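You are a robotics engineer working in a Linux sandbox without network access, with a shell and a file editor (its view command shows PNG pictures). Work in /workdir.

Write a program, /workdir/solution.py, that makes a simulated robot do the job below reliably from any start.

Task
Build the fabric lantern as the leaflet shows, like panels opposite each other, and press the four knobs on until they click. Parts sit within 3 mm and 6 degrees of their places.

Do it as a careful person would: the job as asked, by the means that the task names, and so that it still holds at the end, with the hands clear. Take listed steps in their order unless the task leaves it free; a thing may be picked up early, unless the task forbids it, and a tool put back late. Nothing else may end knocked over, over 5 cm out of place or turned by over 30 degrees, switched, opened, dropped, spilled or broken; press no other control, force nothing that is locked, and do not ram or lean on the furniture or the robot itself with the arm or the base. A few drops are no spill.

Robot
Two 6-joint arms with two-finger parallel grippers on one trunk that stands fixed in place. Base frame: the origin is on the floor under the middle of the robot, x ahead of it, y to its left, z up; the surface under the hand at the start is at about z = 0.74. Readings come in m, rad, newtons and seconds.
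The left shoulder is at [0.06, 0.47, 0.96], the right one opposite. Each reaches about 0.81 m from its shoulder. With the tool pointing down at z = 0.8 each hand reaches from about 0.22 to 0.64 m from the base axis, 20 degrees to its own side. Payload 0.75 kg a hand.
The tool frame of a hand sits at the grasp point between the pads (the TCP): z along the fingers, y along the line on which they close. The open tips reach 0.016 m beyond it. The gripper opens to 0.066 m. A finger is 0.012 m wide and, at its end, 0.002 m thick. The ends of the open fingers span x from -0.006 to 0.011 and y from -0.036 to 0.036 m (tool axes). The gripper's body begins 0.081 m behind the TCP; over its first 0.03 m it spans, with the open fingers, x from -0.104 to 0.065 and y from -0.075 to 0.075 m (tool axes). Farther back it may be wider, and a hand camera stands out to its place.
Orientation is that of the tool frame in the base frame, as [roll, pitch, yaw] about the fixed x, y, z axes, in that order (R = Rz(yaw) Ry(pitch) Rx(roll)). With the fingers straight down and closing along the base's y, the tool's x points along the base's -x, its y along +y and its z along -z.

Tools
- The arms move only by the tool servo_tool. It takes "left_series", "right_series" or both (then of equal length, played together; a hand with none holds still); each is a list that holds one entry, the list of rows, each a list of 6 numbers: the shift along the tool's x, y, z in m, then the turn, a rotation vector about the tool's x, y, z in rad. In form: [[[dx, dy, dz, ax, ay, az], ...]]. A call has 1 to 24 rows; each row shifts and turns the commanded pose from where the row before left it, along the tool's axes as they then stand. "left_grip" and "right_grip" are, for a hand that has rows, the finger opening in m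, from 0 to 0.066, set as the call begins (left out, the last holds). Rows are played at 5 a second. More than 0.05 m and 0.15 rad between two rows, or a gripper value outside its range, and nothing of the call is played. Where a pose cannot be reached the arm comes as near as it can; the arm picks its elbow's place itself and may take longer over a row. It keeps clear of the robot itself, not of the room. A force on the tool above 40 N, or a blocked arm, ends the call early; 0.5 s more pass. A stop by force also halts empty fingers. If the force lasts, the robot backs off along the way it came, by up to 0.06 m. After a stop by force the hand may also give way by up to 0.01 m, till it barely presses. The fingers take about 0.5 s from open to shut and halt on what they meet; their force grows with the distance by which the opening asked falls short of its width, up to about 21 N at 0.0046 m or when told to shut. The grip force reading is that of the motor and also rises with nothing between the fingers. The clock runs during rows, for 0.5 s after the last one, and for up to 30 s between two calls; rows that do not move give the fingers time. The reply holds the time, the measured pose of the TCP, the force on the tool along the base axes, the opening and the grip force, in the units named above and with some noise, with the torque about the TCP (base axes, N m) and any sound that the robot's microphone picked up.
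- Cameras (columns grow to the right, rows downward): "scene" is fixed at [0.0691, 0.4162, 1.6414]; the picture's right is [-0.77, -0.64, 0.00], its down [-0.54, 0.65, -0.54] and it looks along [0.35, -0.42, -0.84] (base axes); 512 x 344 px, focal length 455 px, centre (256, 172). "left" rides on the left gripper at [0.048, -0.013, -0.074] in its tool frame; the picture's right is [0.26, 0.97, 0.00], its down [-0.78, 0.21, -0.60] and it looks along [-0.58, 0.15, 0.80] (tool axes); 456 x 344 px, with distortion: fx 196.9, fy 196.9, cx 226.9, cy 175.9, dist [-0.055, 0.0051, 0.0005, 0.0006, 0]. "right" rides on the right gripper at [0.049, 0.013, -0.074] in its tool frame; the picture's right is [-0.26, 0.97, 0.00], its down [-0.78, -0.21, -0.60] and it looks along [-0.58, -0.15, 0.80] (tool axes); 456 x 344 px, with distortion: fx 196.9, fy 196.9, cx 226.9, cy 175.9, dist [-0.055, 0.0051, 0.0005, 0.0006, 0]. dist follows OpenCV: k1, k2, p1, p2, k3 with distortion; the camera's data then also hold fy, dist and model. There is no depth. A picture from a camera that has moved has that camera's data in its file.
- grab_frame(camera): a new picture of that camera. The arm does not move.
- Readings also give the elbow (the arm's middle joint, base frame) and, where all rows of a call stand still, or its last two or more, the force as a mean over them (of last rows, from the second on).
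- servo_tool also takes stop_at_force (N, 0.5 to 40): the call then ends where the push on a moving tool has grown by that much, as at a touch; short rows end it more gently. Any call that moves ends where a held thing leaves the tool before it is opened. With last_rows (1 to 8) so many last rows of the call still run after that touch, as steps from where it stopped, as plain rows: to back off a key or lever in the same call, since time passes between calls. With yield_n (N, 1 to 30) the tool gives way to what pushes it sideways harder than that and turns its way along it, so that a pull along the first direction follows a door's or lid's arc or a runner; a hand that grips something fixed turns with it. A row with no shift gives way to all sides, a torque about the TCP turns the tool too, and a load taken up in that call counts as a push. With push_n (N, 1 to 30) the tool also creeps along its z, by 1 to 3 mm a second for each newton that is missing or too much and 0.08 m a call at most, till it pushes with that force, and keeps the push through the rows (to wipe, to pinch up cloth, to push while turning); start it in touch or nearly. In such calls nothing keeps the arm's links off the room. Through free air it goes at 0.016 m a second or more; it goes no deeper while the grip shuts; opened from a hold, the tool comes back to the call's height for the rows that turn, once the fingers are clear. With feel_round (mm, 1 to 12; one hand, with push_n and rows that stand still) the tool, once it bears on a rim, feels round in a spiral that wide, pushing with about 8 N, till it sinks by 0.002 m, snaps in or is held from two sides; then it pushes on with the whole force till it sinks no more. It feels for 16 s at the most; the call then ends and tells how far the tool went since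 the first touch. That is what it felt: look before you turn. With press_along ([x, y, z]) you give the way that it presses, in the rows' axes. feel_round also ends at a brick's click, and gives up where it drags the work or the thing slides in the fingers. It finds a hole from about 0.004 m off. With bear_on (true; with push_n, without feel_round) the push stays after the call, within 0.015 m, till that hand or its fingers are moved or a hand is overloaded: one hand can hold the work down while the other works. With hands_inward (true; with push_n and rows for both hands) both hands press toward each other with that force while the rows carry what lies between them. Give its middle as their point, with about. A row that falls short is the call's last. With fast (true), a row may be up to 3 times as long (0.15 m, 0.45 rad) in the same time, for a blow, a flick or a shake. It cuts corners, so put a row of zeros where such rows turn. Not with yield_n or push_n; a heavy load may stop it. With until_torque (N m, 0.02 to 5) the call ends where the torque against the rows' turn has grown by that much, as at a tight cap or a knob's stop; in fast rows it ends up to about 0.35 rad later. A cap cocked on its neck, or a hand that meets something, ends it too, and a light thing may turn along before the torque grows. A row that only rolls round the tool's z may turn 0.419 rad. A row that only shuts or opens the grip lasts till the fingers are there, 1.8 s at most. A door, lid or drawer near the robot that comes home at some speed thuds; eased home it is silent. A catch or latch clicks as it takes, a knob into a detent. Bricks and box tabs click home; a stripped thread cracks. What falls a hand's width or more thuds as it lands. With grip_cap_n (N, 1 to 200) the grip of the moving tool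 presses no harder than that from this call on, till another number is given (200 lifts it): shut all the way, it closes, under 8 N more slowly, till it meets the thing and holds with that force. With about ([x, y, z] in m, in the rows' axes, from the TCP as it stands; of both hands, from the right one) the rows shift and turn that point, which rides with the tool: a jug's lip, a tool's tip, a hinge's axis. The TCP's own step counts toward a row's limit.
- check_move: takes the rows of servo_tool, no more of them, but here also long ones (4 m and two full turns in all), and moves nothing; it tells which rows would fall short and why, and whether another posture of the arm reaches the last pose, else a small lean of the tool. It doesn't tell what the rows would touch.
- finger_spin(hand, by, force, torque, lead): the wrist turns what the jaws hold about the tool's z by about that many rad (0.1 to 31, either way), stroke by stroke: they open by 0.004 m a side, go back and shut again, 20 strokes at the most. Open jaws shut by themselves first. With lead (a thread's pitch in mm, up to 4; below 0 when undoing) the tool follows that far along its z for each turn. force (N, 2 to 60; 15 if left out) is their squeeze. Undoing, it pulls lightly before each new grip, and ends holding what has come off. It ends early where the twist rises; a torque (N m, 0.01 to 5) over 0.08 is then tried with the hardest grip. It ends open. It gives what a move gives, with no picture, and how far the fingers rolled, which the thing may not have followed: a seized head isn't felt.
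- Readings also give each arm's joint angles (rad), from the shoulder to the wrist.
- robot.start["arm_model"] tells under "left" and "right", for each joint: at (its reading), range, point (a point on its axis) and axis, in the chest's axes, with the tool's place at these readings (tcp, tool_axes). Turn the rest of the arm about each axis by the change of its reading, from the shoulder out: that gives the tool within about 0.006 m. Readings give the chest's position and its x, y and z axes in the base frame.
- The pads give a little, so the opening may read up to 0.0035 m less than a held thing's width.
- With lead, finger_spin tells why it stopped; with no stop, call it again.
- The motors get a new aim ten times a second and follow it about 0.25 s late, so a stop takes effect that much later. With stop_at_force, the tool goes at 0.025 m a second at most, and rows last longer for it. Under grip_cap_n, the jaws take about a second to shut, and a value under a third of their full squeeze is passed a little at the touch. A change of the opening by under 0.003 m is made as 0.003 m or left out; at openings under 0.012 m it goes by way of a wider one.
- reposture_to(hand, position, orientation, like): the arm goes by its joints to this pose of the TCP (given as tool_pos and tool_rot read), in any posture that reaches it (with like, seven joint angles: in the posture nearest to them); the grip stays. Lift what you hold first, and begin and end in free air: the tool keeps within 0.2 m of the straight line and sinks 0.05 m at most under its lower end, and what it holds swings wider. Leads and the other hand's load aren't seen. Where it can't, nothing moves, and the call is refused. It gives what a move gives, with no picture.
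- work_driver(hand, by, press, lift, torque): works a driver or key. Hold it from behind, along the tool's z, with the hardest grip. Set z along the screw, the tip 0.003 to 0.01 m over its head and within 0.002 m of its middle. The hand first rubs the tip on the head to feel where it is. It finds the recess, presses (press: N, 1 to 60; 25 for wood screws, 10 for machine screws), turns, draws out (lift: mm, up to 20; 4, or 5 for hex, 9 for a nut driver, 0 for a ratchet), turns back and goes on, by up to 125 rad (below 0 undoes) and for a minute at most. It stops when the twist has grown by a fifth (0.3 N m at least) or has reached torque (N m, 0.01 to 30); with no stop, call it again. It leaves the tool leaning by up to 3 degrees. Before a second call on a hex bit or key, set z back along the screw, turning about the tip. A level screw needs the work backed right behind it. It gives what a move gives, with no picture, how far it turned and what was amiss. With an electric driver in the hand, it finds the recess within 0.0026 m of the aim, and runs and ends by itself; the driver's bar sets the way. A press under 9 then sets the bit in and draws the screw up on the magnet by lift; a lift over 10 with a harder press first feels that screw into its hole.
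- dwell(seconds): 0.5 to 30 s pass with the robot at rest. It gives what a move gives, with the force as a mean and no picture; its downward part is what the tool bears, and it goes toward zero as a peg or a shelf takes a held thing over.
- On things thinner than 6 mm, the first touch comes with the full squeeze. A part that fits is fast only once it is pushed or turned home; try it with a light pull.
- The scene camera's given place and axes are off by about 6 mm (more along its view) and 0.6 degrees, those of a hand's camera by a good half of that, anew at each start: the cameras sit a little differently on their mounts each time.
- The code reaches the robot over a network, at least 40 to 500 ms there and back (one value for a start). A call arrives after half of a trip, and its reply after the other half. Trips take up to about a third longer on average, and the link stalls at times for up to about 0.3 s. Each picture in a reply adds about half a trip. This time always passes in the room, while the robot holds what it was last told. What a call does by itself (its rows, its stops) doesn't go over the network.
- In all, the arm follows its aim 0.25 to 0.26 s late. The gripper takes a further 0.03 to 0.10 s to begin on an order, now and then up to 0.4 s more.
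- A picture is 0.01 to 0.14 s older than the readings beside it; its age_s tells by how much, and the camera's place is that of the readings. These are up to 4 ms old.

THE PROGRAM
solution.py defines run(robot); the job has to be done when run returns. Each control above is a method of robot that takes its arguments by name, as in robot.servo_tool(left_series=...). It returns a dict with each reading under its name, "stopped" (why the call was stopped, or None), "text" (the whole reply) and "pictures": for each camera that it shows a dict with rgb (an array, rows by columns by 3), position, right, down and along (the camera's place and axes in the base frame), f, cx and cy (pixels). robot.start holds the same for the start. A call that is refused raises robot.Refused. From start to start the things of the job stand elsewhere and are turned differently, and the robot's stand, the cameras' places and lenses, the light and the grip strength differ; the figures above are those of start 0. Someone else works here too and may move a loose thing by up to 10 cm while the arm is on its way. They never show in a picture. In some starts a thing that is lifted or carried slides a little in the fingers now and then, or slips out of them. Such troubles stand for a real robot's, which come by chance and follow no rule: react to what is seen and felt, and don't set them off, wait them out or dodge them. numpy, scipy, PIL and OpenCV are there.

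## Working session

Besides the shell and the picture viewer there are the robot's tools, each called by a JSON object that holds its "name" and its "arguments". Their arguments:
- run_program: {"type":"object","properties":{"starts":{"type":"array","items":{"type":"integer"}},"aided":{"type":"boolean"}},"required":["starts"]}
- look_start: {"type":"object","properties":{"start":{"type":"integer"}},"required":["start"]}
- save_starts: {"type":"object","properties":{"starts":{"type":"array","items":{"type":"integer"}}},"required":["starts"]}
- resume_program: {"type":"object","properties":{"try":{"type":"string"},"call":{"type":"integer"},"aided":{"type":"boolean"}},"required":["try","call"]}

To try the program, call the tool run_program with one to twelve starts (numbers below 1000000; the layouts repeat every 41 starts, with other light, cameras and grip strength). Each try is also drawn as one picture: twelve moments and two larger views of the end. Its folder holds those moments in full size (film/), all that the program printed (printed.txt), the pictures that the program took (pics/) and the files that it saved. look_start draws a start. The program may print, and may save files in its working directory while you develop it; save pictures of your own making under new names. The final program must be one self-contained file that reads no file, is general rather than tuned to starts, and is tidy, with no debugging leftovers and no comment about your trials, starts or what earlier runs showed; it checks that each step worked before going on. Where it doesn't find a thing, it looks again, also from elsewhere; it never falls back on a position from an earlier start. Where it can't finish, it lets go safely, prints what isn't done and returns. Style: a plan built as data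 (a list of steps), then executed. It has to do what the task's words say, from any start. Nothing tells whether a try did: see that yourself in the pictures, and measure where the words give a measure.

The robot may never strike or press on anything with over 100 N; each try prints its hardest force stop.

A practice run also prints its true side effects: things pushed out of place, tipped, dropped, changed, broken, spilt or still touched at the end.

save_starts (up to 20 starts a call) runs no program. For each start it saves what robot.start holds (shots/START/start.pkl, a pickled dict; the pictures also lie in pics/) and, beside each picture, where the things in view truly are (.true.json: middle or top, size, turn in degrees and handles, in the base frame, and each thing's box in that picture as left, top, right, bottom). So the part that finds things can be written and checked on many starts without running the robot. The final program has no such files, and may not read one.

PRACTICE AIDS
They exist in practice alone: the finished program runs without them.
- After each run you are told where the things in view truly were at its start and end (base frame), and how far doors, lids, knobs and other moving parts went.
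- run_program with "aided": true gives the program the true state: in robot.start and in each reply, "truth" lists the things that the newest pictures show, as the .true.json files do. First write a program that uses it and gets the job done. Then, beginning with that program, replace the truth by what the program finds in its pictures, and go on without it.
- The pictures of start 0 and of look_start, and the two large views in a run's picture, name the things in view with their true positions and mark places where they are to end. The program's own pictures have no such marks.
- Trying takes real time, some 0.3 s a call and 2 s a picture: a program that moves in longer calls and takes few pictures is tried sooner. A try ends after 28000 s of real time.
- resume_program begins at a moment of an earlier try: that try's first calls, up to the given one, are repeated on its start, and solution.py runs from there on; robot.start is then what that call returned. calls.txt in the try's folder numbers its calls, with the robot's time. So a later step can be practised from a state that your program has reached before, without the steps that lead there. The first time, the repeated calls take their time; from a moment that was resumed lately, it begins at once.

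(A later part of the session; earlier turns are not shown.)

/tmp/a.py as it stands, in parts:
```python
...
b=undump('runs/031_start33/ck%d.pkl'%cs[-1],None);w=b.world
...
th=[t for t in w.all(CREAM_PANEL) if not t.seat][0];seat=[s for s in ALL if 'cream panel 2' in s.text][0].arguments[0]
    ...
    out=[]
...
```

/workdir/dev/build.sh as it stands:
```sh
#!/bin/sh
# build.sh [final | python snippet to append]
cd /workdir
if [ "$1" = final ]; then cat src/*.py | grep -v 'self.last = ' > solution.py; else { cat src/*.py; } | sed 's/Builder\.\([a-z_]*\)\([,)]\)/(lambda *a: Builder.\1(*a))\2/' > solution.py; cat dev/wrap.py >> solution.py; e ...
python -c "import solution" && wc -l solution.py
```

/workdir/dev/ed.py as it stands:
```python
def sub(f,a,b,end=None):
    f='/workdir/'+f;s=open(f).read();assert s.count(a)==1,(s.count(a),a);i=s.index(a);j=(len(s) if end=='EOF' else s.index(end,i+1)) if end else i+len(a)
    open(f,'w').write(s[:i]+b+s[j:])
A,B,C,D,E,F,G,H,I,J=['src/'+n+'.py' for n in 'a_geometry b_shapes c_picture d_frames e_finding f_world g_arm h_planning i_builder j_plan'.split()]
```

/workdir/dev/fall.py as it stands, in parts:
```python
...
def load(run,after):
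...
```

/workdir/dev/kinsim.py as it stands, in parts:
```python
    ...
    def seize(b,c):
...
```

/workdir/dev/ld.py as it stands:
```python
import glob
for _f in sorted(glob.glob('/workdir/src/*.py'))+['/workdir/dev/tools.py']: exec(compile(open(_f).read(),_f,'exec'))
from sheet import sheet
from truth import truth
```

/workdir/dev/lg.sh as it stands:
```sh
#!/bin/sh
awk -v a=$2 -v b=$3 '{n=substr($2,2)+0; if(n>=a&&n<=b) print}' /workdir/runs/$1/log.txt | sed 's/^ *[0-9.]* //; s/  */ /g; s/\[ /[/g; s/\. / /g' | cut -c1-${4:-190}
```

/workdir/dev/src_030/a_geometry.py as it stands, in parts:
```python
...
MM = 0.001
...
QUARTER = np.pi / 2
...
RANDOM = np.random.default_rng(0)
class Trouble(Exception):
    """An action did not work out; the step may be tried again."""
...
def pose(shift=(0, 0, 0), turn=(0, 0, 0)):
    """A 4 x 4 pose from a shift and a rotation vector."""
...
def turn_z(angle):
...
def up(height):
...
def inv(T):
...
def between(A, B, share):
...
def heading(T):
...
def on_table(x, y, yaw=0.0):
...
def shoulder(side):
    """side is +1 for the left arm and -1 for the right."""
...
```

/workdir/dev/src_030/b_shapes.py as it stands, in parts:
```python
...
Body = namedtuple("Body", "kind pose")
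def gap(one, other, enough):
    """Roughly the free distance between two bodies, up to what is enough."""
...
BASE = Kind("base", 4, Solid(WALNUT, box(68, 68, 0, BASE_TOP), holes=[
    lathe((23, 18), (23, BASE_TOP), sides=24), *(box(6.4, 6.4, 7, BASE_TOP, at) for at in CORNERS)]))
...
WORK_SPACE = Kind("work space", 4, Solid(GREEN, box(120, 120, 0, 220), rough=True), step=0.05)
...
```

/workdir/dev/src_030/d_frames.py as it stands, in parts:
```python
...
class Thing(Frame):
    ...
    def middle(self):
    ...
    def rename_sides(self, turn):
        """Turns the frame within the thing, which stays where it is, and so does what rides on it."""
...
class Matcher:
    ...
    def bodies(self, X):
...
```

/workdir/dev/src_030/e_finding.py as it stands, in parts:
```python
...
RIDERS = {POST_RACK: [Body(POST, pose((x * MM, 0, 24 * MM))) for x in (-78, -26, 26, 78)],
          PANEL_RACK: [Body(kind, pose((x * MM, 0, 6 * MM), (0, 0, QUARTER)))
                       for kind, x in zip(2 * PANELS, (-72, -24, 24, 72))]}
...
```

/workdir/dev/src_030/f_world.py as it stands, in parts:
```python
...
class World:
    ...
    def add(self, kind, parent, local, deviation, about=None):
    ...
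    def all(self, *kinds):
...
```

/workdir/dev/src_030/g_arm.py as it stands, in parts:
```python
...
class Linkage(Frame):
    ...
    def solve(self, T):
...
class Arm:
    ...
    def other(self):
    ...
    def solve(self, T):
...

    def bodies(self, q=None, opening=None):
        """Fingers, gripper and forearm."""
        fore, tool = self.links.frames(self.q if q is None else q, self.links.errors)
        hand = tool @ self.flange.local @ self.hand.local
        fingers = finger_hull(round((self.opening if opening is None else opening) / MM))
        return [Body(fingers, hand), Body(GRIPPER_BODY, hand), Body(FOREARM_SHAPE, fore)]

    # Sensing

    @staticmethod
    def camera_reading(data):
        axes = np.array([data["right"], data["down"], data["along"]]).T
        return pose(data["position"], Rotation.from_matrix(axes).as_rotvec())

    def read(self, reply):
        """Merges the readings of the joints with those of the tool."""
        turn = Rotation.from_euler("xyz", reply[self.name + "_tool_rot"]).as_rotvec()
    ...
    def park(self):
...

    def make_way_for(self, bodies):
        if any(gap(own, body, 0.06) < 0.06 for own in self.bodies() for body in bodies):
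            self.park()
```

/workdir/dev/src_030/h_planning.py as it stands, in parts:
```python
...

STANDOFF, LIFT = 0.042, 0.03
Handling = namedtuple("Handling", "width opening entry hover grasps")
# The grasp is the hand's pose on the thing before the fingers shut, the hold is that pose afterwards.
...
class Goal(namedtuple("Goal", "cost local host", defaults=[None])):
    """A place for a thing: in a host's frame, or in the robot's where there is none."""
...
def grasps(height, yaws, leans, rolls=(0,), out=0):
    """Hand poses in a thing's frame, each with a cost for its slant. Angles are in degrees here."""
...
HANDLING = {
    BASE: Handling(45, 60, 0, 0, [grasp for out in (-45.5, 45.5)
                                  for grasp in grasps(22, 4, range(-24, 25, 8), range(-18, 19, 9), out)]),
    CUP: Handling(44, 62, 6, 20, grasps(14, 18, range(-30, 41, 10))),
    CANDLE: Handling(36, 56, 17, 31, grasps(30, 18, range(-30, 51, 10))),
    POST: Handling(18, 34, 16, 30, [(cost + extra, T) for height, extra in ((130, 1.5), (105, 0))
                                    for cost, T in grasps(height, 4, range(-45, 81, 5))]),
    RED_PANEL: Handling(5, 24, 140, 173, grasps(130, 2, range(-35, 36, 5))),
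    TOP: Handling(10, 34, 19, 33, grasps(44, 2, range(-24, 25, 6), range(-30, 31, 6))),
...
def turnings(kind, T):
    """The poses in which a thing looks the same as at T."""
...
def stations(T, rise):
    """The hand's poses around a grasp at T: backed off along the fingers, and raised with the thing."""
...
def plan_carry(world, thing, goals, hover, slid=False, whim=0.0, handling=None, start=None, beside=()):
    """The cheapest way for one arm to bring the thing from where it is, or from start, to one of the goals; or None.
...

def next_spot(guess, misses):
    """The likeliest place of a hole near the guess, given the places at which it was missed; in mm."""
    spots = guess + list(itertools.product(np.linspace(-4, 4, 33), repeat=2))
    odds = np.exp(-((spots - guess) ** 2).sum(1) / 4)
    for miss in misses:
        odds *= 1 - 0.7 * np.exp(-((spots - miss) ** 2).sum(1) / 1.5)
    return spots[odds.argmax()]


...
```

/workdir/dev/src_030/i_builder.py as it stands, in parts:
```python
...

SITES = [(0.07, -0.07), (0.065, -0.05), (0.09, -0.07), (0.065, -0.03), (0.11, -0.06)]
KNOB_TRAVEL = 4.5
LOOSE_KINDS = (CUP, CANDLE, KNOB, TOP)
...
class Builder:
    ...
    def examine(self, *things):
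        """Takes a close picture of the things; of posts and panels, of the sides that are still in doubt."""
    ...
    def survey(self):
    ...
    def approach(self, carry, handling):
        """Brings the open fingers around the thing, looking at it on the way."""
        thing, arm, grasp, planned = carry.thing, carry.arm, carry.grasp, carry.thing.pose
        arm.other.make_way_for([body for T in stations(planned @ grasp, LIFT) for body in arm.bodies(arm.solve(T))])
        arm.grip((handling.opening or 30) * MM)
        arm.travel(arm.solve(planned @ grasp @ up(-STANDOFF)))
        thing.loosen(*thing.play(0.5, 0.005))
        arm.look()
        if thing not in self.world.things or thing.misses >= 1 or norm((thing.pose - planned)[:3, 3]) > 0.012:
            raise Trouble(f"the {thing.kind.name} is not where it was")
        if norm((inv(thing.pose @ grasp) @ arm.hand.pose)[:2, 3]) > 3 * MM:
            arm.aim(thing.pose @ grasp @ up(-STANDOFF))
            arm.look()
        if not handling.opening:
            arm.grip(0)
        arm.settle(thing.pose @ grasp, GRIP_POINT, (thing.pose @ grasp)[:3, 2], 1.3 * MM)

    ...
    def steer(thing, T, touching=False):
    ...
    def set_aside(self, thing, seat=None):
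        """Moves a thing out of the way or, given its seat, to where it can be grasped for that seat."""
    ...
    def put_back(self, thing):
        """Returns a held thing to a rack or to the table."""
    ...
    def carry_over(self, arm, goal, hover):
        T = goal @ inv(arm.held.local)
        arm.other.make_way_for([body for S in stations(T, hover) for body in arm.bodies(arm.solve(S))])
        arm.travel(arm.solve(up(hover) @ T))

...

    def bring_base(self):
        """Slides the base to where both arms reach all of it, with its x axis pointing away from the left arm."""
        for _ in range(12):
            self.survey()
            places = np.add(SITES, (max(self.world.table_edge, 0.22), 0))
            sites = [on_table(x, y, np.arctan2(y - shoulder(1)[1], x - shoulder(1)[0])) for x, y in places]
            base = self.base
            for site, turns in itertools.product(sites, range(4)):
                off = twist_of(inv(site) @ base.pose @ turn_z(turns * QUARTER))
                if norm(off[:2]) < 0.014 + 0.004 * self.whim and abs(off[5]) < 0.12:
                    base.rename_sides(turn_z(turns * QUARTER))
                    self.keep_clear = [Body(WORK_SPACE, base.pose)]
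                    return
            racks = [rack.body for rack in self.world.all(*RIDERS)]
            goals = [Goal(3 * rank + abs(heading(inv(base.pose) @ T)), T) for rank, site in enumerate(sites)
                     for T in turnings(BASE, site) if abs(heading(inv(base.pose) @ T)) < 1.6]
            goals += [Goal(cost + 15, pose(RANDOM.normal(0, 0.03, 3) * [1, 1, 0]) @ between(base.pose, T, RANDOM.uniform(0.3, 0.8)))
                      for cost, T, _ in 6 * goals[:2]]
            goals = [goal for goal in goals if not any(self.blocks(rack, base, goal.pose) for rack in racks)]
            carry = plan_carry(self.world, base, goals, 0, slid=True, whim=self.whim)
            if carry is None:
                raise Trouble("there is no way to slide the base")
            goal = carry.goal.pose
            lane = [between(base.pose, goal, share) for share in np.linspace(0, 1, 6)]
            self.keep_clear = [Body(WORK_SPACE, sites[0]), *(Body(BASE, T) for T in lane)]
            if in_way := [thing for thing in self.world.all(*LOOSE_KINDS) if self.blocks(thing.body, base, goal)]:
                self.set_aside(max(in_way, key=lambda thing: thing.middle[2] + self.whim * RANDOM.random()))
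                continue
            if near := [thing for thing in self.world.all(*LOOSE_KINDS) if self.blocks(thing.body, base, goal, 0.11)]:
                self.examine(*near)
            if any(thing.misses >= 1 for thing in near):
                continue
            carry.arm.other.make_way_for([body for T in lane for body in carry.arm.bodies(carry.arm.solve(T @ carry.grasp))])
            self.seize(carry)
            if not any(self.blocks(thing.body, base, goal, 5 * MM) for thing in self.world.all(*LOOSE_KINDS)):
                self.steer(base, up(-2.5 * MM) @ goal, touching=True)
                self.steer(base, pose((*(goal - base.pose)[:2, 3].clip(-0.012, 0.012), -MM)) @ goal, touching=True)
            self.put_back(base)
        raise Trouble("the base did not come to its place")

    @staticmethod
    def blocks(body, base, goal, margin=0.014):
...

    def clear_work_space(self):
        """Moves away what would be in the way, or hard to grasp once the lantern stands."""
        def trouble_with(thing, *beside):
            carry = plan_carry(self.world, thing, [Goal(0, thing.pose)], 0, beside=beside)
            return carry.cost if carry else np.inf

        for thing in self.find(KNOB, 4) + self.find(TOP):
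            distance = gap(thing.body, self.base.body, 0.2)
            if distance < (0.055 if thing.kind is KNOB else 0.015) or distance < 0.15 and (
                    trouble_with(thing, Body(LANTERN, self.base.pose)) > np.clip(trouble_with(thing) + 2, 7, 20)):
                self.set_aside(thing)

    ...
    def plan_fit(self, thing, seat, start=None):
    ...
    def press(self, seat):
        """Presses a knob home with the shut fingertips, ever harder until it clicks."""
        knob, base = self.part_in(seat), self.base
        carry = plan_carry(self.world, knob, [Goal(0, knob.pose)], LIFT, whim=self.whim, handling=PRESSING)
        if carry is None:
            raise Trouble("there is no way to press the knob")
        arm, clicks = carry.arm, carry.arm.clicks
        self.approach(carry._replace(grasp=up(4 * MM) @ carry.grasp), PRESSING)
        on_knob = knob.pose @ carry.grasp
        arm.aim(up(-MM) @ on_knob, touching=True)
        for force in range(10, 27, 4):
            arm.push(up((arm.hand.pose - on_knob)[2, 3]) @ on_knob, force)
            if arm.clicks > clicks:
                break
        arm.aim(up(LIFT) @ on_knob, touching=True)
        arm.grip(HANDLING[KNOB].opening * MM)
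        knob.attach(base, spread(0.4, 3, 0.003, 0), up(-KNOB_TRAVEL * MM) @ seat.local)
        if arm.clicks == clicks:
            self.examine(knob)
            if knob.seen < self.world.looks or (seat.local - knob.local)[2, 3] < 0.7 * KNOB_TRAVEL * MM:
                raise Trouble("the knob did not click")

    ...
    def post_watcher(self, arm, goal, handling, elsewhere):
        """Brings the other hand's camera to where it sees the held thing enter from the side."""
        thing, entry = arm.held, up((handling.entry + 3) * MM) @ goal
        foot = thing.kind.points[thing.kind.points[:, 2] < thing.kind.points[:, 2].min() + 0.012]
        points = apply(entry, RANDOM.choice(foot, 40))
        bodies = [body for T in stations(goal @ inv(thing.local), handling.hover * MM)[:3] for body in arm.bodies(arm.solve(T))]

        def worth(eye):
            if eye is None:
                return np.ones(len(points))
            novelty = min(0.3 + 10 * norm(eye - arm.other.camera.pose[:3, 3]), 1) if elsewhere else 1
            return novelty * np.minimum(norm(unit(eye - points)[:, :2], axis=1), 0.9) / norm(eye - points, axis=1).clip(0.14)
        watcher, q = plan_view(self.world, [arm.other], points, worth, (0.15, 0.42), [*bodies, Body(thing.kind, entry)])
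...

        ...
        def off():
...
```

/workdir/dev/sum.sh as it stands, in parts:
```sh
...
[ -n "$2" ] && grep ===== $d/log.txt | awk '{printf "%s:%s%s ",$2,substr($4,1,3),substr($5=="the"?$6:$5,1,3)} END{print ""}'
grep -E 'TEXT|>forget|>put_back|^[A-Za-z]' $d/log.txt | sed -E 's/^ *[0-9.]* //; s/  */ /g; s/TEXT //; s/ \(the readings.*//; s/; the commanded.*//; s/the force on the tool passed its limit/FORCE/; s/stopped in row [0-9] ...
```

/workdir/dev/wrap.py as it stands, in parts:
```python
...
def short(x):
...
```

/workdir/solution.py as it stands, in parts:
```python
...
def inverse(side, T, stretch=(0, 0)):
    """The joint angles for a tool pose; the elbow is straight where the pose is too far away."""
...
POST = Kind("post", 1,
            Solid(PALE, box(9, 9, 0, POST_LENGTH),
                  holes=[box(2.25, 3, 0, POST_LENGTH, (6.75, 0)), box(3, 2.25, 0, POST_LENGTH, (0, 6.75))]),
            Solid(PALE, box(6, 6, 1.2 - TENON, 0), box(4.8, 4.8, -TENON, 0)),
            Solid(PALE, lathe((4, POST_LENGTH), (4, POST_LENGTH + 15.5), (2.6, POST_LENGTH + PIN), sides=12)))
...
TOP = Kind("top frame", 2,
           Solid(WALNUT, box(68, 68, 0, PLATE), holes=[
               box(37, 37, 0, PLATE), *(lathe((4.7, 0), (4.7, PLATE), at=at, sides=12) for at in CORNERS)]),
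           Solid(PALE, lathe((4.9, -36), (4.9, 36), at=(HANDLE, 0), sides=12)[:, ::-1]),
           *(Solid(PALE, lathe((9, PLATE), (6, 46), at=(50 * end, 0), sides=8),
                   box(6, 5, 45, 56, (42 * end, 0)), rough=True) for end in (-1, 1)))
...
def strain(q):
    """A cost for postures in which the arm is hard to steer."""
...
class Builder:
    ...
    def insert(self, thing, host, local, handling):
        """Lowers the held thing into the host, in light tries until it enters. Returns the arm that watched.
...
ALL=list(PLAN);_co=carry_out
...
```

```bash
cd /workdir && for s in 23 38; do n=$(grep -n 'press knob 3 until it clicks$' runs/031_start$s/log.txt | cut -d: -f1); sed -n "$n,+42p" runs/031_start$s/log.txt | sed -E 's/^ *[0-9.]* //; s/  */ /g' | cut -c1-110 | awk '/=====/&&NR>1{exit}{print}' | grep -v -E '>push|look'; done; cat dev/ins.sh
```

```text
c572 ===== press knob 3 until it clicks
c572 >park left
c573 move l 15 [ 290.9 446.5 1062.7] F [ 6.3 -0.9 4.5] open 39.6 
c574 move r 1 [259.5 42.8 914.5] F [-0.5 -6.2 0.5] open 30.0 
c575 move r 17 [372.2 -12.3 981.1] F [ -8.7 -11.4 -5. ] open 30.0 
c577 move r 3 [368.4 -11.1 981.3] F [11.5 15. 2.9] open 30.0 
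c579 move r 1 [366.7 -12.9 980.8] F [ 0. 1. -2.8] open 0.0 
c580 move r 11 [371.6 -5.1 937.9] F [-4.8 -7.2 -1. ] open 0.0 
c581 move r 8 [373.1 -3.4 941.1] F [ 0.3 -0.9 3.4] open 0.0 
c582 move r 4 [373.6 -3.1 937.2] F [1.9 3.8 5.3] open 0.0 
c583 move r 4 [372.6 -4. 935.8] F [ 4.2 5.3 14.5] open 0.0 
c584 move r 3 [373. -4.3 935.7] F [ 4.3 6.3 19.5] open 0.0 
c585 move r 3 [372.5 -5.2 935.4] F [-3.1 -4.9 18.7] open 0.0 
c586 move r 3 [372.8 -4.7 935.4] F [-1.1 -0.3 24.9] open 0.0 
c587 move r 3 [372.7 -4.8 935.2] F [-2. -4.2 27.9] open 0.0 
c588 move r 7 [371.5 -2.8 965.7] F [-1.7 -2. -4.9] open 0.0 
c589 move r 1 [372.6 -3.5 967.1] F [-0.5 -2.2 -4.9] open 40.0 
c589 >examine knob[374. -4. 921.]
c590 move r 8 [368.6 0.4 998.4] F [ 2.3 3. -3.6] open 40.0 
press knob 3 until it clicks: the knob did not click
c592 move r 1 [ 369. 0.3 1000.2] F [-1.6 -1.4 -4.2] open 30.0 
c593 move r 6 [368.3 -9.3 981.3] F [ 9.5 14.2 4.2] open 30.0 
c595 move r 1 [367.2 -10.5 980.9] F [ 3.4 6.5 -0.6] open 0.0 
c596 move r 11 [374.4 -4.4 940.5] F [1.6 1.7 3.6] open 0.0 
c597 move r 7 [373.2 -4.2 938.1] F [3.1 2.8 2.7] open 0.0 
c598 move r 4 [374.2 -3.1 937.2] F [3. 1. 5.5] open 0.0 
c599 move r 4 [373.3 -4. 935.7] F [ 2. 4.1 13.7] open 0.0 
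c600 move r 3 [373.3 -4.1 935.5] F [-1.6 -2.1 18.8] open 0.0 
c601 move r 3 [373.1 -5.2 935.7] F [-5.3 -9.8 18. ] open 0.0 
c602 move r 2 [373.4 -4.7 935.5] F [ 0.1 0.4 25.5] open 0.0 
c551 ===== press knob 3 until it clicks
c551 >park left
c553 move l 25 [ 282.8 458.7 1065. ] F [ 5.4 -1.5 2.9] open 34.1 
c554 move r 1 [373.8 -9.7 972.9] F [-1.8 -3.4 -4.3] open 29.8 
c555 move r 7 [366.2 -9.3 983.6] F [ 9.9 14.3 2.7] open 29.8 
c557 move r 1 [366.1 -9.2 983.5] F [ 9.9 14.1 3.2] open 0.0 
c558 move r 11 [369.1 -0.8 940.9] F [2.5 1.5 4.2] open 0.0 
c559 move r 7 [369. -0.6 940.1] F [1. 2. 2.9] open 0.0 
c560 move r 7 [369.1 -0.9 940.5] F [1. 1.3 3.2] open 0.0 
c561 move r 7 [369.6 -0.6 940.5] F [1.8 2.3 4.2] open 0.0 
c562 move r 4 [370.7 -1.8 937.8] F [ 7.4 13.1 2.6] open 0.0 
c563 move r 6 [368.8 -3.2 936.2] F [-2.2 -2.3 12.7] open 0.0 
c564 move r 3 [369.4 -3.4 936.1] F [-0.2 0.2 19.4] open 0.0 
c565 move r 3 [369.1 -3.6 936. ] F [-2.3 -2.8 20.7] open 0.0 
c566 move r 3 [369.7 -2.9 936. ] F [ 3.3 5.5 28.2] open 0.0 
c567 move r 3 [369.2 -3. 935.7] F [ 1.2 2.4 31.3] open 0.0 
c568 move r 7 [370.1 -2.2 967.3] F [-1.1 1.2 -4.3] open 0.0 
c569 move r 1 [370.2 -1.8 969.1] F [-0.5 -1.1 -4.8] open 40.0 
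c569 >examine knob[372. -2. 921.]
c570 move r 10 [382.7 -43.8 992.1] F [-3.6 -5. -0.9] open 40.0 
press knob 3 until it clicks: the knob did not click
c571 >park right
c572 move r 14 [ 290.1 -447.3 1067.5] F [4.8 1.1 3.8] open 40.0 
c573 move l 1 [ 281.5 460. 1064.6] F [ 4.8 -0.6 2.4] open 30.0 
c574 move l 15 [360.7 0.7 980.9] F [-7.5 12.6 -3. ] open 30.0 
c576 move l 3 [366.5 4.2 981.9] F [ 9.6 -15.7 2.4] open 30.0 
c578 move l 1 [366.4 5. 981.6] F [ 3.2 -5.8 -1.3] open 0.0 
c579 move l 11 [371.3 -2.1 937.8] F [-0.2 -0.9 3.1] open 0.0 
c580 move l 4 [373. -4.4 937.1] F [ 4.1 -6.5 10. ] open 0.0 
c581 move l 4 [372.1 -1.8 935.8] F [-2.8 2.6 13.7] open 0.0 
c582 TEXT heard: snap
c582 move l 3 [372.2 -3.3 935.5] F [ 3.4 -5.5 20.9] open 0.0 
#!/bin/sh
# compact insertion log
/workdir/dev/lg.sh $1 $2 $3 400 | python -c "
import sys,re
for l in sys.stdin:
    l=l.strip()
    if '>' in l: print(l[:110]);continue
    if ' look ' in l:
        w=l.split(']');l=(w[0]+']' if len(w)>1 else ' '.join(l.split()[:3]))+' '+' '.join(x for x in w[-1].split() if x[0]=='*' or x[:3] in '${4:-bas}'.split(','))
    l=re.sub(r'move (.) (\d+) \[.*?\]',r'm\1',l).replace('look ','L').replace('OFF ','').replace('open ','')
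    l=re.sub(r'F \[(.*?)\]',lambda m:'F'+','.join('%.0f'%float(x) for x in m[1].split()),l)
    l=re.sub(r'\[(\S+ \S+ \S+) (\S+ \S+ \S+?) ?\]',lambda m:m[1]+' |'+','.join('%.0f'%float(x) for x in m[2].split()),l)
    print(l[:150])
"
```

```bash
cd /workdir; grep -E '>seize base|>bring_base' runs/031_start33/log.txt | sed -E 's/  */ /g'; for s in 35 14 32; do grep -E '>insert post|>seize post' runs/031_start$s/log.txt | sed -E 's/  */ /g' | head -4; done
```

```text
 73.8 c40 >bring_base 
 252.9 c132 >bring_base 
```

```bash
cd /workdir && grep -E '>seize +base' runs/031_start33/log.txt | sed -E 's/  */ /g'; for s in 35 14 32; do grep -E '>insert +post|>seize +post' runs/031_start$s/log.txt | sed -E 's/  */ /g' | head -4; done
```

```text
 237.3 c124 >seize base[561. 10. 752.] left cost 4.3 lean 18 goal [346. -70. 740.]
 235.1 c119 >seize post[491. 217. 836.] left cost 2.9 lean 25 goal [ 259. -135. 764.]
 262.5 c128 >insert post[ 258. -135. 864.] base[287. -70. 752.] 
 284.8 c144 >seize post[490. 269. 835.] left cost 1.5 lean 25 goal [352. -98. 764.]
 305.8 c151 >insert post[352. -98. 867.] base[286. -70. 752.] 
 265.6 c118 >seize post[456. 245. 835.] left cost 3.1 lean 25 goal [ 269. -140. 764.]
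 292.2 c126 >insert post[ 264. -141. 867.] base[295. -74. 752.] 
 422.6 c205 >seize post[453. 297. 835.] left cost 1.7 lean 25 goal [361. -99. 764.]
 446.4 c213 >insert post[356. -99. 867.] base[295. -74. 752.] 
 336.5 c167 >seize post[502. 236. 835.] left cost 2.8 lean 25 goal [ 262. -138. 764.]
 363.5 c178 >insert post[ 258. -138. 866.] base[291. -73. 752.] 
 433.6 c230 >seize post[501. 184. 835.] left cost 1.5 lean 25 goal [ 355. -101. 764.]
 461.0 c241 >insert post[ 354. -103. 864.] base[291. -73. 752.] 
```

```bash
cd /workdir && dev/ins.sh 031_start35 151 200 | grep -v -E ' L[lr] ' | cut -c1-70 | head -60; cat > /tmp/t.py <<'EOF'
import pickle,sys,numpy as np
np.set_printoptions(suppress=True,precision=1)
rec,_=pickle.load(open(f'/workdir/runs/{sys.argv[1]}/rec2.pkl','rb'));last=None
for n in range(int(sys.argv[2]),int(sys.argv[3])):
    T=rec[n][2].get('truth') or []
    o=[(t['name'].split()[-1],(np.array(t['centre'])*1e3).tolist(),t['tilt'],t.get('turn',t.get('yaw'))) for t in T if 'base' in t['name'] or sys.argv[4] in t['name'] and t['centre'][2]>.845]
    if o and o!=last: print(n,rec[n][1].get('camera'),*o);last=o
EOF
python /tmp/t.py 031_start35 151 200 post | head -14
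```

```text
c151 ml F-8,12,-1 17.4
c151 >insert post[352 -98 867.] base[286 -70 752.]
c151 >post_watcher left False
c153 mr F-4,-4,3 56.2
c155 again -3.4 -3.4 32.3 |-15,9,7 *pos:85 *pos:89
c156 ml F2,-2,3 17.4 -1 -0.9 19 |-0,6,6
c157 ml F0,-2,3 17.4 1.2 1.2 19.7 |4,-1,-2
c158 ml F1,-1,5 17.4 0.6 -2 19.6 |-7,0,2
c159 ml F1,-1,3 17.4 -0.1 -0.7 19.4 |-2,2,3
c161 again -0.5 -0.5 18.9 |-2,2,4 *pos:84 *pos:85
c162 ml F-0,3,2 17.4 1.1 -0.7 17.2 |0,-6,2
c163 ml F8,-12,4 17.2 -0.2 -1.9 16.5 |-2,6,1
c164 ml F-2,5,1 17.2 0.3 -0.7 20.4 |-3,2,1
c165 ml F-0,-2,4 17.2 -0.1 -0.2 20.1 |-1,1,-0
c167 again 0.6 0.2 19.8 |-0,-3,2 *pos:76/86 *pos:78/84
c168 ml F3,-4,7 17.2 -1.1 -0.2 16.4 |-2,5,2
c169 ml F-8,15,1 17.2 0 -0.4 16.3 |-1,4,3
c170 ml F-8,14,-2 17.2 -0.1 0.1 25.2 |2,-3,-0
c172 again 5 0.8 25.7 |10,-48,-1 *pos:84 *pos:84
c173 ml F2,-3,2 17.2 0.5 -1.7 18.2 |-2,-2,1
c174 ml F0,-0,3 17.2 0.1 -0.2 19.4 |1,2,-4
c175 ml F-1,2,3 17.2 -0.2 -1 18.9 |-3,0,-1
c177 again -0.2 -1.3 18.8 |-3,-1,-0 *pos:82 *pos:87
c178 ml F1,-2,5 17.2 -2.5 -1.5 15.9 |-4,6,-1
c179 ml F-7,14,0 17.2 -1.1 -1.3 15 |-5,3,-3
c180 ml F1,-1,-5 17.2 0.8 -0.1 23.6 |1,-1,-3
c182 again 1.7 0.2 24.3 |5,-11,-3 *pos:83 *pos:81
c183 ml F2,-3,3 17.2 1.9 0.2 17.7 |2,-1,3
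c185 again 2 0.2 17.5 |2,-1,3 *pos:84 *pos:82
c186 ml F1,-0,6 17.2 -0.4 -0 16.7 |-0,9,3
c187 ml F-7,12,-1 17.2 0.6 -0.3 16.5 |-1,4,-0
c188 ml F-6,9,-2 17.2 0.5 -0.5 22.9 |3,-2,0
c190 again 1.6 -0.4 23.2 |5,-11,1 *pos:82 *pos:86
c191 ml F2,-4,2 17.2 -0.5 0.6 18.9 |2,-0,0
c193 again -0 0.8 18.6 |1,-2,1 *pos:87 *pos:78/81
c194 ml F3,-6,6 17.2 -2.6 0.3 15.6 |0,8,2
c195 ml F-8,13,0 17.2 -1 -0.3 15.4 |0,3,-2
c196 ml F1,-2,-6 17.2 -0.2 1.2 24.8 |6,0,-3
c198 again 0.3 1.1 24.9 |6,-6,-3 *pos:80 *pos:85
c199 ml F1,-0,2 17.2 1.7 -1.1 18.3 |-1,-2,-3
151 None ('base', [281.0, -70.0, 752.0], 0, 112.0) ('post', [347.0, -99.0, 867.0], 1, 112.0)
152 None ('base', [281.0, -70.0, 752.0], 0, 112.0) ('post', [348.0, -99.0, 867.0], 1, 112.0)
153 None ('base', [281.0, -70.0, 752.0], 0, 112.0) ('post', [349.0, -100.0, 867.0], 1, 112.0)
156 None ('base', [281.0, -70.0, 752.0], 0, 112.0) ('post', [347.0, -98.0, 854.0], 0, 112.0)
157 None ('base', [281.0, -70.0, 752.0], 0, 112.0) ('post', [345.0, -97.0, 855.0], 0, 111.0)
158 None ('base', [281.0, -70.0, 752.0], 0, 112.0) ('post', [347.0, -97.0, 854.0], 0, 112.0)
159 None ('base', [281.0, -70.0, 752.0], 0, 112.0) ('post', [346.0, -98.0, 854.0], 0, 112.0)
162 None ('base', [281.0, -70.0, 752.0], 0, 112.0) ('post', [346.0, -97.0, 852.0], 0, 112.0)
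163 None ('base', [281.0, -70.0, 752.0], 0, 112.0) ('post', [347.0, -96.0, 851.0], 1, 111.0)
164 None ('base', [281.0, -70.0, 752.0], 0, 112.0) ('post', [346.0, -97.0, 855.0], 1, 111.0)
165 None ('base', [281.0, -70.0, 752.0], 0, 112.0) ('post', [345.0, -97.0, 855.0], 1, 111.0)
168 None ('base', [281.0, -70.0, 752.0], 0, 112.0) ('post', [346.0, -97.0, 851.0], 2, 111.0)
169 None ('base', [281.0, -70.0, 752.0], 0, 112.0) ('post', [345.0, -96.0, 851.0], 3, 111.0)
170 None ('base', [281.0, -70.0, 752.0], 0, 112.0) ('post', [345.0, -96.0, 860.0], 3, 111.0)
```

```bash
cd /workdir && cat > /tmp/e.py <<'EOF'
exec(open('dev/ed.py').read())
sub(I,'''    def bring_base(self):''','''    def bring_base(self):
        """Slides the base to where both arms reach all of it, with its x axis pointing away from the left arm."""
        for _ in range(12):
            self.survey()
            places = np.add(SITES, (max(self.world.table_edge, 0.22), 0))
            sites = [on_table(x, y, np.arctan2(y - shoulder(1)[1], x - shoulder(1)[0])) for x, y in places]
            base, offs = self.base, [inv(site) @ self.base.pose for site in sites]
            reached = next((rank for rank, off in enumerate(offs) if norm(off[:2, 3]) < 0.014 + 0.004 * self.whim
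                            and abs(np.sin(2 * heading(off))) < 0.24), None)
            carry = None if reached in (0, 1) else plan_slide(self.world, base, sites[:reached], reached is None, self.whim)
            if carry:
                self.slide_base(carry, sites[0])
            elif reached is None:
                raise Trouble("there is no way to slide the base")
            else:
                base.rename_sides(turn_z(-QUARTER * round(heading(offs[reached]) / QUARTER)))
                self.keep_clear = [Body(WORK_SPACE, base.pose)]
                return
        raise Trouble("the base did not come to its place")

    def slide_base(self, carry, site):
        """Slides the base to the carry's goal if its lane is free; else moves one thing out of the lane."""
        base, arm, goal = carry.thing, carry.arm, carry.goal.pose
        lane = [between(base.pose, goal, share) for share in np.linspace(0, 1, 6)]
        self.keep_clear = [Body(WORK_SPACE, site), *(Body(BASE, T) for T in lane)]

        def within(margin):
            return [thing for thing in self.world.all(*LOOSE_KINDS) if blocks(thing.body, base, goal, margin)]

        if in_way := within(LANE_MARGIN):
            self.set_aside(max(in_way, key=lambda thing: thing.middle[2] + self.whim * RANDOM.random()))
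            return
        if near := within(0.11):
            self.examine(*near)
        if not any(thing.misses >= 1 for thing in near):
            arm.claim([T @ carry.grasp for T in lane])
            self.seize(carry)
            if not within(5 * MM):
                self.steer(base, up(-2.5 * MM) @ goal, touching=True)
                self.steer(base, pose((*(goal - base.pose)[:2, 3].clip(-0.012, 0.012), -MM)) @ goal, touching=True)
            self.put_back(base)

''','    def clear_work_space(')
sub(I,'''        arm.other.make_way_for([body for T in stations(planned @ grasp, LIFT) for body in arm.bodies(arm.solve(T))])
''','''        arm.claim(stations(planned @ grasp, LIFT))
''')
sub(I,'''        arm.other.make_way_for([body for S in stations(T, hover) for body in arm.bodies(arm.solve(S))])
''','''        arm.claim(stations(T, hover))
''')
sub(I,'''        bodies = [body for T in stations(goal @ inv(thing.local), handling.hover * MM)[:3] for body in arm.bodies(arm.solve(T))]
''','''        bodies = arm.bodies_at(stations(goal @ inv(thing.local), handling.hover * MM)[:3])
''')
sub(G,'''    def make_way_for(self''','''    def claim(self, poses):
        """Sends the other arm away if it would be near when this hand comes to the poses."""
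        if any(gap(own, body, 0.06) < 0.06 for own in self.bodies_at(poses) for body in self.other.bodies()):
            self.other.park()
''','EOF')
sub(G,'''    # Sensing
''','''    def bodies_at(self, poses):
        return [body for T in poses for body in self.bodies(self.solve(T))]

    # Sensing
''')
sub(H,'''def next_spot(''','''def blocks(body, base, goal, margin):
    """Whether the base would draw near the body, to within the margin, as it slides to the goal."""
    gaps = [gap(body, Body(BASE, between(base.pose, goal, share)), margin + 0.006) for share in np.linspace(0, 1, 14)]
    return min(gaps) < min(margin, gaps[0] - 2 * MM)


def plan_slide(world, base, sites, part_way, whim):
    """The carry that slides the base past the racks to one of the sites, the earlier the better, or part of the way."""
    turns = [(rank, abs(heading(inv(base.pose) @ T)), T) for rank, site in enumerate(sites) for T in turnings(BASE, site)]
    goals = [Goal(3 * rank + turn, T) for rank, turn, T in turns if turn < 1.6]
    for cost, T, _ in 6 * goals[:2] if part_way else ():
        aside = pose((*RANDOM.normal(0, 0.03, 2), 0))
        goals.append(Goal(cost + 15, aside @ between(base.pose, T, RANDOM.uniform(0.3, 0.8))))
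    goals = [goal for goal in goals if not any(blocks(rack.body, base, goal.pose, LANE_MARGIN) for rack in world.all(*RIDERS))]
    return plan_carry(world, base, goals, 0, slid=True, whim=whim)


def next_spot(''')
sub(H,"STANDOFF, LIFT = 0.042, 0.03","STANDOFF, LIFT, LANE_MARGIN = 0.042, 0.03, 0.014")
sub(H,"grasps(130, 2, range(-35, 36, 5))","grasps(130, 2, range(-50, 51, 5))")
sub(I,"for force in range(10, 27, 4):","for force in range(10, 31, 4):")
EOF
python /tmp/e.py; dev/build.sh ''; cat >> /tmp/a.py <<'EOF'
print('----')
arm=w.arms[1]
for c,g in HANDLING[th.kind].grasps[10:21:2]:
    print((arm.solve(up(.173)@b.base.pose@turnings(th.kind,seat.local)[0]@g)*100).round())
for wh in range(3): b.whim=wh;c=b.plan_fit(th,seat);print(c and short(c))
EOF
OMP_NUM_THREADS=1 python /tmp/a.py | sed -n '/^right \(4\|5\)[05] 1/p;/----/,$p'; cat dev/kinsim.py
```

```text
2325 solution.py
right 40 1 [1. 1. 1.][15. 15. 15.] [ 2. inf  2.][ 3. 13. 15.] -
right 45 1 [3. 2. 2.][15. 15. 15.] [ 2. inf  2.][ 3. 11. 15.] -
right 50 1 [5. 4. 4.][15. 13. 15.] [ 2. inf  2.][ 1. 11. 15.] -
----
[  85.   86.   19.    5.  207. -131.]
[  78.   86.   19.   24.  203. -129.]
[  72.   86.   19.   43.  199. -127.]
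[  66.   88.   19.   62.  194. -126.]
[  60.   91.   19.   80.  190. -125.]
[  55.   82.   45.   95.  177. -137.]
None
None
None
# kinematic dry run of the whole plan with true poses and no pictures
exec(open('/workdir/dev/ld.py').read())
def dry(S,verbose):
    o=pickle.load(open(f'/workdir/shots/{S}/start.pkl','rb'));n=dict(looks=0,rows=0,calls=0);log=[]
    def see(a,d): a.picture=Picture(d,(135,152,130))
    def look(a):
        n['looks']+=1;a.world.looks+=1
        for t in a.world.things: t.seen=a.world.looks;t.sightings=5;t.identified=True;t.misses=0
    def send(a,rows,**k):
        n['rows']+=len(rows);n['calls']+=1;a.links.move(a.command);a.reading=forward(a.side,a.q)
        for v in k.values(): a.opening=v or (HANDLING[cur[0].thing.kind].width-1)*MM
    def tc(a): a.command=a.q
    cur=[None]
    def seize(b,c):
        cur[0]=c;log.append('%s:%s%.0f/%.0f'%(c.thing.kind.name[:3],c.arm.name[0].upper(),180-np.degrees(tilt(c.grasp)),c.cost));_seize(b,c)
    def pw(b,arm,goal,h,e):
        w=_pw(b,arm,goal,h,e)
        if w: d=w.camera.pose[:3,3]-goal[:3,3]-[0,0,h.entry*MM];log[-1]+='(%.0f,%.0f)'%(norm(d)*100,np.degrees(np.arcsin(unit(d)[2])))*verbose
        else: log[-1]+='(none)'
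        return w
    Arm.see,Arm.look,Arm.send,Arm.take_command,Arm.lead=see,look,send,tc,lambda a,q,w:0*q;Builder.seize=seize;World.track=lambda *a:None;Builder.survey=lambda b:look(b.arms[0]);Arm.push=lambda a,*r:(setattr(a,'clicks',a.clicks+1),log.append('P%s%.0f'%(a.name[0].upper(),180-np.degrees(tilt(a.hand.pose)))));Builder.post_watcher=pw
    b=Builder(Stub(o));w=b.world;T=truth(S);from_truth(w,T);e=min(pickle.load(open('/workdir/dev/edges.pkl','rb'))[S]);e=e if e<1 else .2;World.table_edge=e;w.is_table[:]=(CELLS[:,0]>e)&(CELLS[:,1]>-.6);w.leaflet=CELLS[(CELLS[:,0]>.66)&(abs(CELLS[:,1]+.04)<.21)];look(b.arms[0]);t=time.time()
    Arm.room=lambda a:Room(a.world,a.world.bodies(a.hand)+a.other.bodies())
    for st in PLAN[1:]:
        if st.arguments and not [x for x in w.all(st.arguments[0].kind) if not x.seat]: continue
        if e:=carry_out(b,st): log.append('FAIL %s: %s'%(st.text,e));break
    print(S,'%.0fs'%(time.time()-t),'L%d T%.0f'%(n['looks'],n['rows']*.2+n['calls']*.9),' '.join(log),flush=True)
_seize=Builder.seize;_pw=Builder.post_watcher
if __name__=='__main__':
    for S in sys.argv[1:]: dry(int(S),len(sys.argv)<5)
```

```bash
cd /workdir && for s in 23 38 33; do grep -E '>seize +(red|cream) panel' runs/031_start$s/log.txt | sed -E 's/  */ /g'; done; python -c "
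import pickle;E=pickle.load(open('dev/edges.pkl','rb'));print({k:round(min(v),2) for k,v in E.items() if 0.24<min(v)<1})"
```

```text
 635.8 c296 >seize red panel[ 484. -296. 815.] right cost 0.1 lean 5 goal [ 380. -115. 764.]
 690.6 c324 >seize red panel[ 450. -212. 816.] right cost 1.4 lean 15 goal [330. -28. 764.]
 756.0 c360 >seize cream panel[ 466. -251. 816.] right cost 0.2 lean 0 goal [312. -96. 764.]
 819.2 c391 >seize cream panel[ 505. -346. 816.] right cost 5.2 lean 30 goal [399. -47. 764.]
 513.0 c297 >seize red panel[ 576. -384. 816.] right cost 0.1 lean 5 goal [ 374. -114. 764.]
 562.4 c327 >seize red panel[ 584. -295. 816.] right cost 1.4 lean 15 goal [327. -26. 764.]
 619.1 c361 >seize cream panel[ 570. -438. 816.] right cost 0.2 lean 0 goal [306. -94. 764.]
 668.8 c391 >seize cream panel[ 580. -336. 816.] right cost 3.5 lean 25 goal [394. -47. 764.]
 641.6 c365 >seize red panel[ 547. -241. 816.] right cost 0.2 lean 10 goal [ 418. -112. 764.]
 694.7 c397 >seize red panel[ 527. -154. 816.] right cost 1.4 lean 15 goal [361. -30. 764.]
 770.5 c446 >seize cream panel[ 559. -294. 816.] right cost 0.3 lean 0 goal [348. -99. 764.]
{1: np.float64(0.28), 9: np.float64(0.25), 13: np.float64(0.24), 14: np.float64(0.25), 15: np.float64(0.26), 19: np.float64(0.24), 23: np.float64(0.26), 26: np.float64(0.26), 27: np.float64(0.28), 33: np.float64(0.28), 38: np.float64(0.29)}
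```

```bash
cd /workdir && cat > /tmp/b.py <<'EOF'
import sys;sys.path.insert(0,'/workdir')
from solution import *
def best(side,site,seat):
    h=HANDLING[seat.kind];r=np.inf
    for c,g in h.grasps:
        for L in turnings(seat.kind,seat.local)[:2]:
            if c<r: r=min(r,c+max(strain(inverse(side,S)) for S in stations(site@L@g,h.hover*MM)[:3]))
    return r
seats=[s.arguments[0] for s in ALL if s.arguments]
for y in (-.03,-.05,-.07,-.09,-.11):
    row=[]
    for x in (.29,.31,.33,.35,.37,.39):
        site=on_table(x,y,np.arctan2(y-.47,x-.06))
        row.append('%.3f %3.0f %3.0f %3.0f |'%(np.hypot(x-.06,y+.47),max(best(-1,site,s) for s in seats if s.kind in PANELS),max(best(1,site,s) for s in seats if s.kind is POST),best(1,site,[s for s in seats if s.kind is TOP][0])))
    print(y,*row)
EOF
OMP_NUM_THREADS=1 python /tmp/b.py
```

```text
-0.03 0.496   2   0   1 | 0.506   3   1   1 | 0.516   4   1   1 | 0.527   6   1   1 | 0.538 inf   1   1 | 0.550 inf   1   1 |
-0.05 0.479   1   1   1 | 0.489   2   1   1 | 0.499   3   1   1 | 0.510   4   1   1 | 0.522   7   1   1 | 0.534 inf   2   1 |
-0.07 0.461   1   1   1 | 0.472   1   1   1 | 0.483   2   1   1 | 0.494   3   2   1 | 0.506   5   2   2 | 0.519   8   2   2 |
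-0.09 0.444   0   1   1 | 0.455   1   2   1 | 0.466   1   2   2 | 0.478   2   2   2 | 0.490   4   3   2 | 0.503   6   3   2 |
-0.11 0.427   0   2   2 | 0.438   0   2   2 | 0.450   1   3   2 | 0.462   1   3   2 | 0.475   2   3   3 | 0.488   4   4 inf |
```

```bash
cd /workdir && cat > /tmp/e.py <<'EOF'
exec(open('dev/ed.py').read())
sub(I,'''            places = np.add(SITES, (max(self.world.table_edge, 0.22), 0))
            sites = [on_table(x, y, np.arctan2(y - shoulder(1)[1], x - shoulder(1)[0])) for x, y in places]
            base, offs = self.base, [inv(site) @ self.base.pose for site in sites]
''','''            base, sites = self.base, building_sites(self.world.table_edge)
            offs = [inv(site) @ base.pose for site in sites]
''')
sub(I,'''"""Slides the base to where both arms reach all of it, with its x axis pointing away from the left arm."""''','''"""Slides the base to where both arms reach all of the lantern."""''')
sub(I,'''SITES = [(0.07, -0.07), (0.065, -0.05), (0.09, -0.07), (0.065, -0.03), (0.11, -0.06)]
''','')
sub(H,'''def blocks(''','''def building_sites(table_edge):
    """Poses for the base, the best first, with its x axis pointing away from the left arm."""
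    places = np.add(SITES, (max(table_edge, 0.22), 0))
    places = sorted(places, key=lambda place: max(norm(place - shoulder(-1)[:2]), 0.5))
    return [on_table(x, y, np.arctan2(y - shoulder(1)[1], x - shoulder(1)[0])) for x, y in places]


def blocks(''')
sub(H,'''Handling = namedtuple''','''# Where the lantern may be built: beyond the table's edge, and to the left of the robot's middle.
SITES = [(0.07, -0.07), (0.065, -0.05), (0.09, -0.07), (0.07, -0.09), (0.065, -0.03), (0.11, -0.06)]
Handling = namedtuple''')
EOF
python /tmp/e.py; dev/build.sh ''; sed -i 's/Builder.post_watcher=pw$/Builder.post_watcher=pw;Arm.load_has_turned=lambda a:False;World.shows_bare=lambda *a:True/' dev/kinsim.py; (OMP_NUM_THREADS=1 timeout 500 python dev/kinsim.py 1 23 26 27 2>&1 | cut -c1-330 > /tmp/k1.txt &  OMP_NUM_THREADS=1 timeout 500 python dev/kinsim.py 33 38 15 19 2>&1 | cut -c1-330 > /tmp/k2.txt; wait); cat /tmp/k1.txt /tmp/k2.txt
```

```text
2332 solution.py
1 64s L138 T703 cup:R0/2 kno:L0/7 kno:R0/4 bas:R26/6 cup:R0/2 can:R0/1 kno:R24/9 pos:L30/3 pos:L30/2 pos:L10/3 pos:L10/1 red:R5/0 red:R15/1 cre:R0/0 cre:R25/4 top:L25/2 kno:R0/2 PR6 kno:R0/2 PR0 kno:L8/3 PR12 kno:L8/3
23 69s L142 T708 can:R0/1 kno:R0/4 kno:R0/5 bas:L8/1 cup:R10/4 can:R0/1 pos:L40/5 pos:L30/5 pos:L15/3 pos:L50/9 pos:L35/5 red:R0/0 red:R10/1 cre:R0/0 cre:R20/2 top:L24/2 kno:R0/2 PR0 kno:R0/2 PR0 kno:L8/3 PL12 kno:R8/3
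26 48s L133 T645 kno:R0/4 bas:L8/4 cup:R0/2 can:R20/2 pos:L40/5 pos:L25/3 pos:L30/3 pos:L50/9 pos:L30/6 red:R5/0 red:R15/1 cre:R0/0 cre:R25/4 top:L19/1 kno:R0/2 PR6 kno:R8/3 PR0 kno:L8/3 PL6 kno:L8/2
27 56s L131 T660 kno:R0/4 kno:R8/5 bas:R16/2 cup:R0/2 can:R10/2 pos:L30/3 pos:L30/2 pos:L10/3 pos:L10/1 red:R5/0 red:R15/1 cre:R0/0 cre:R30/4 top:L24/2 kno:R0/2 PR6 kno:R0/2 PR0 kno:L8/3 PR12 kno:R8/3
33 64s L139 T725 cup:R0/2 kno:R0/4 kno:R0/4 kno:L0/6 bas:L24/4 cup:R0/2 can:L10/2 pos:L30/3 pos:L30/2 pos:L15/3 pos:L10/2 red:R5/0 red:R15/1 cre:R0/0 cre:R30/4 top:L25/2 kno:R0/2 PR6 kno:R0/2 PR0 kno:L8/3 PR12 kno:L8/3
38 63s L149 T742 kno:R0/3 kno:R0/4 kno:R0/4 bas:R24/2 cup:R0/2 can:L20/2 pos:L35/4 pos:L35/3 pos:L30/3 pos:R5/1 pos:L25/1 pos:R0/1 red:R5/0 red:R10/0 cre:R0/0 cre:R25/4 top:L30/2 kno:R0/2 PR0 kno:R0/2 PR0 kno:R8/3 PR12 kno:R0/2
15 61s L138 T696 can:R0/1 cup:R20/4 kno:R8/5 bas:R0/0 cup:R0/2 can:R0/1 kno:R16/6 pos:L25/3 pos:L25/3 pos:L5/1 pos:L0/1 red:R0/0 red:R10/1 cre:R0/0 cre:R20/2 top:L25/2 kno:R0/2 PR0 kno:R0/2 PR0 kno:L8/3 PL12 kno:L8/2
19 54s L127 T649 kno:R8/5 bas:R0/0 cup:R0/3 can:R10/2 pos:L25/3 pos:L25/2 pos:L0/2 pos:L5/0 red:R0/0 red:R10/0 cre:R0/0 cre:R20/2 top:L18/1 kno:R0/2 PR0 kno:R24/4 PR0 kno:L16/3 PR6 kno:L8/4
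```

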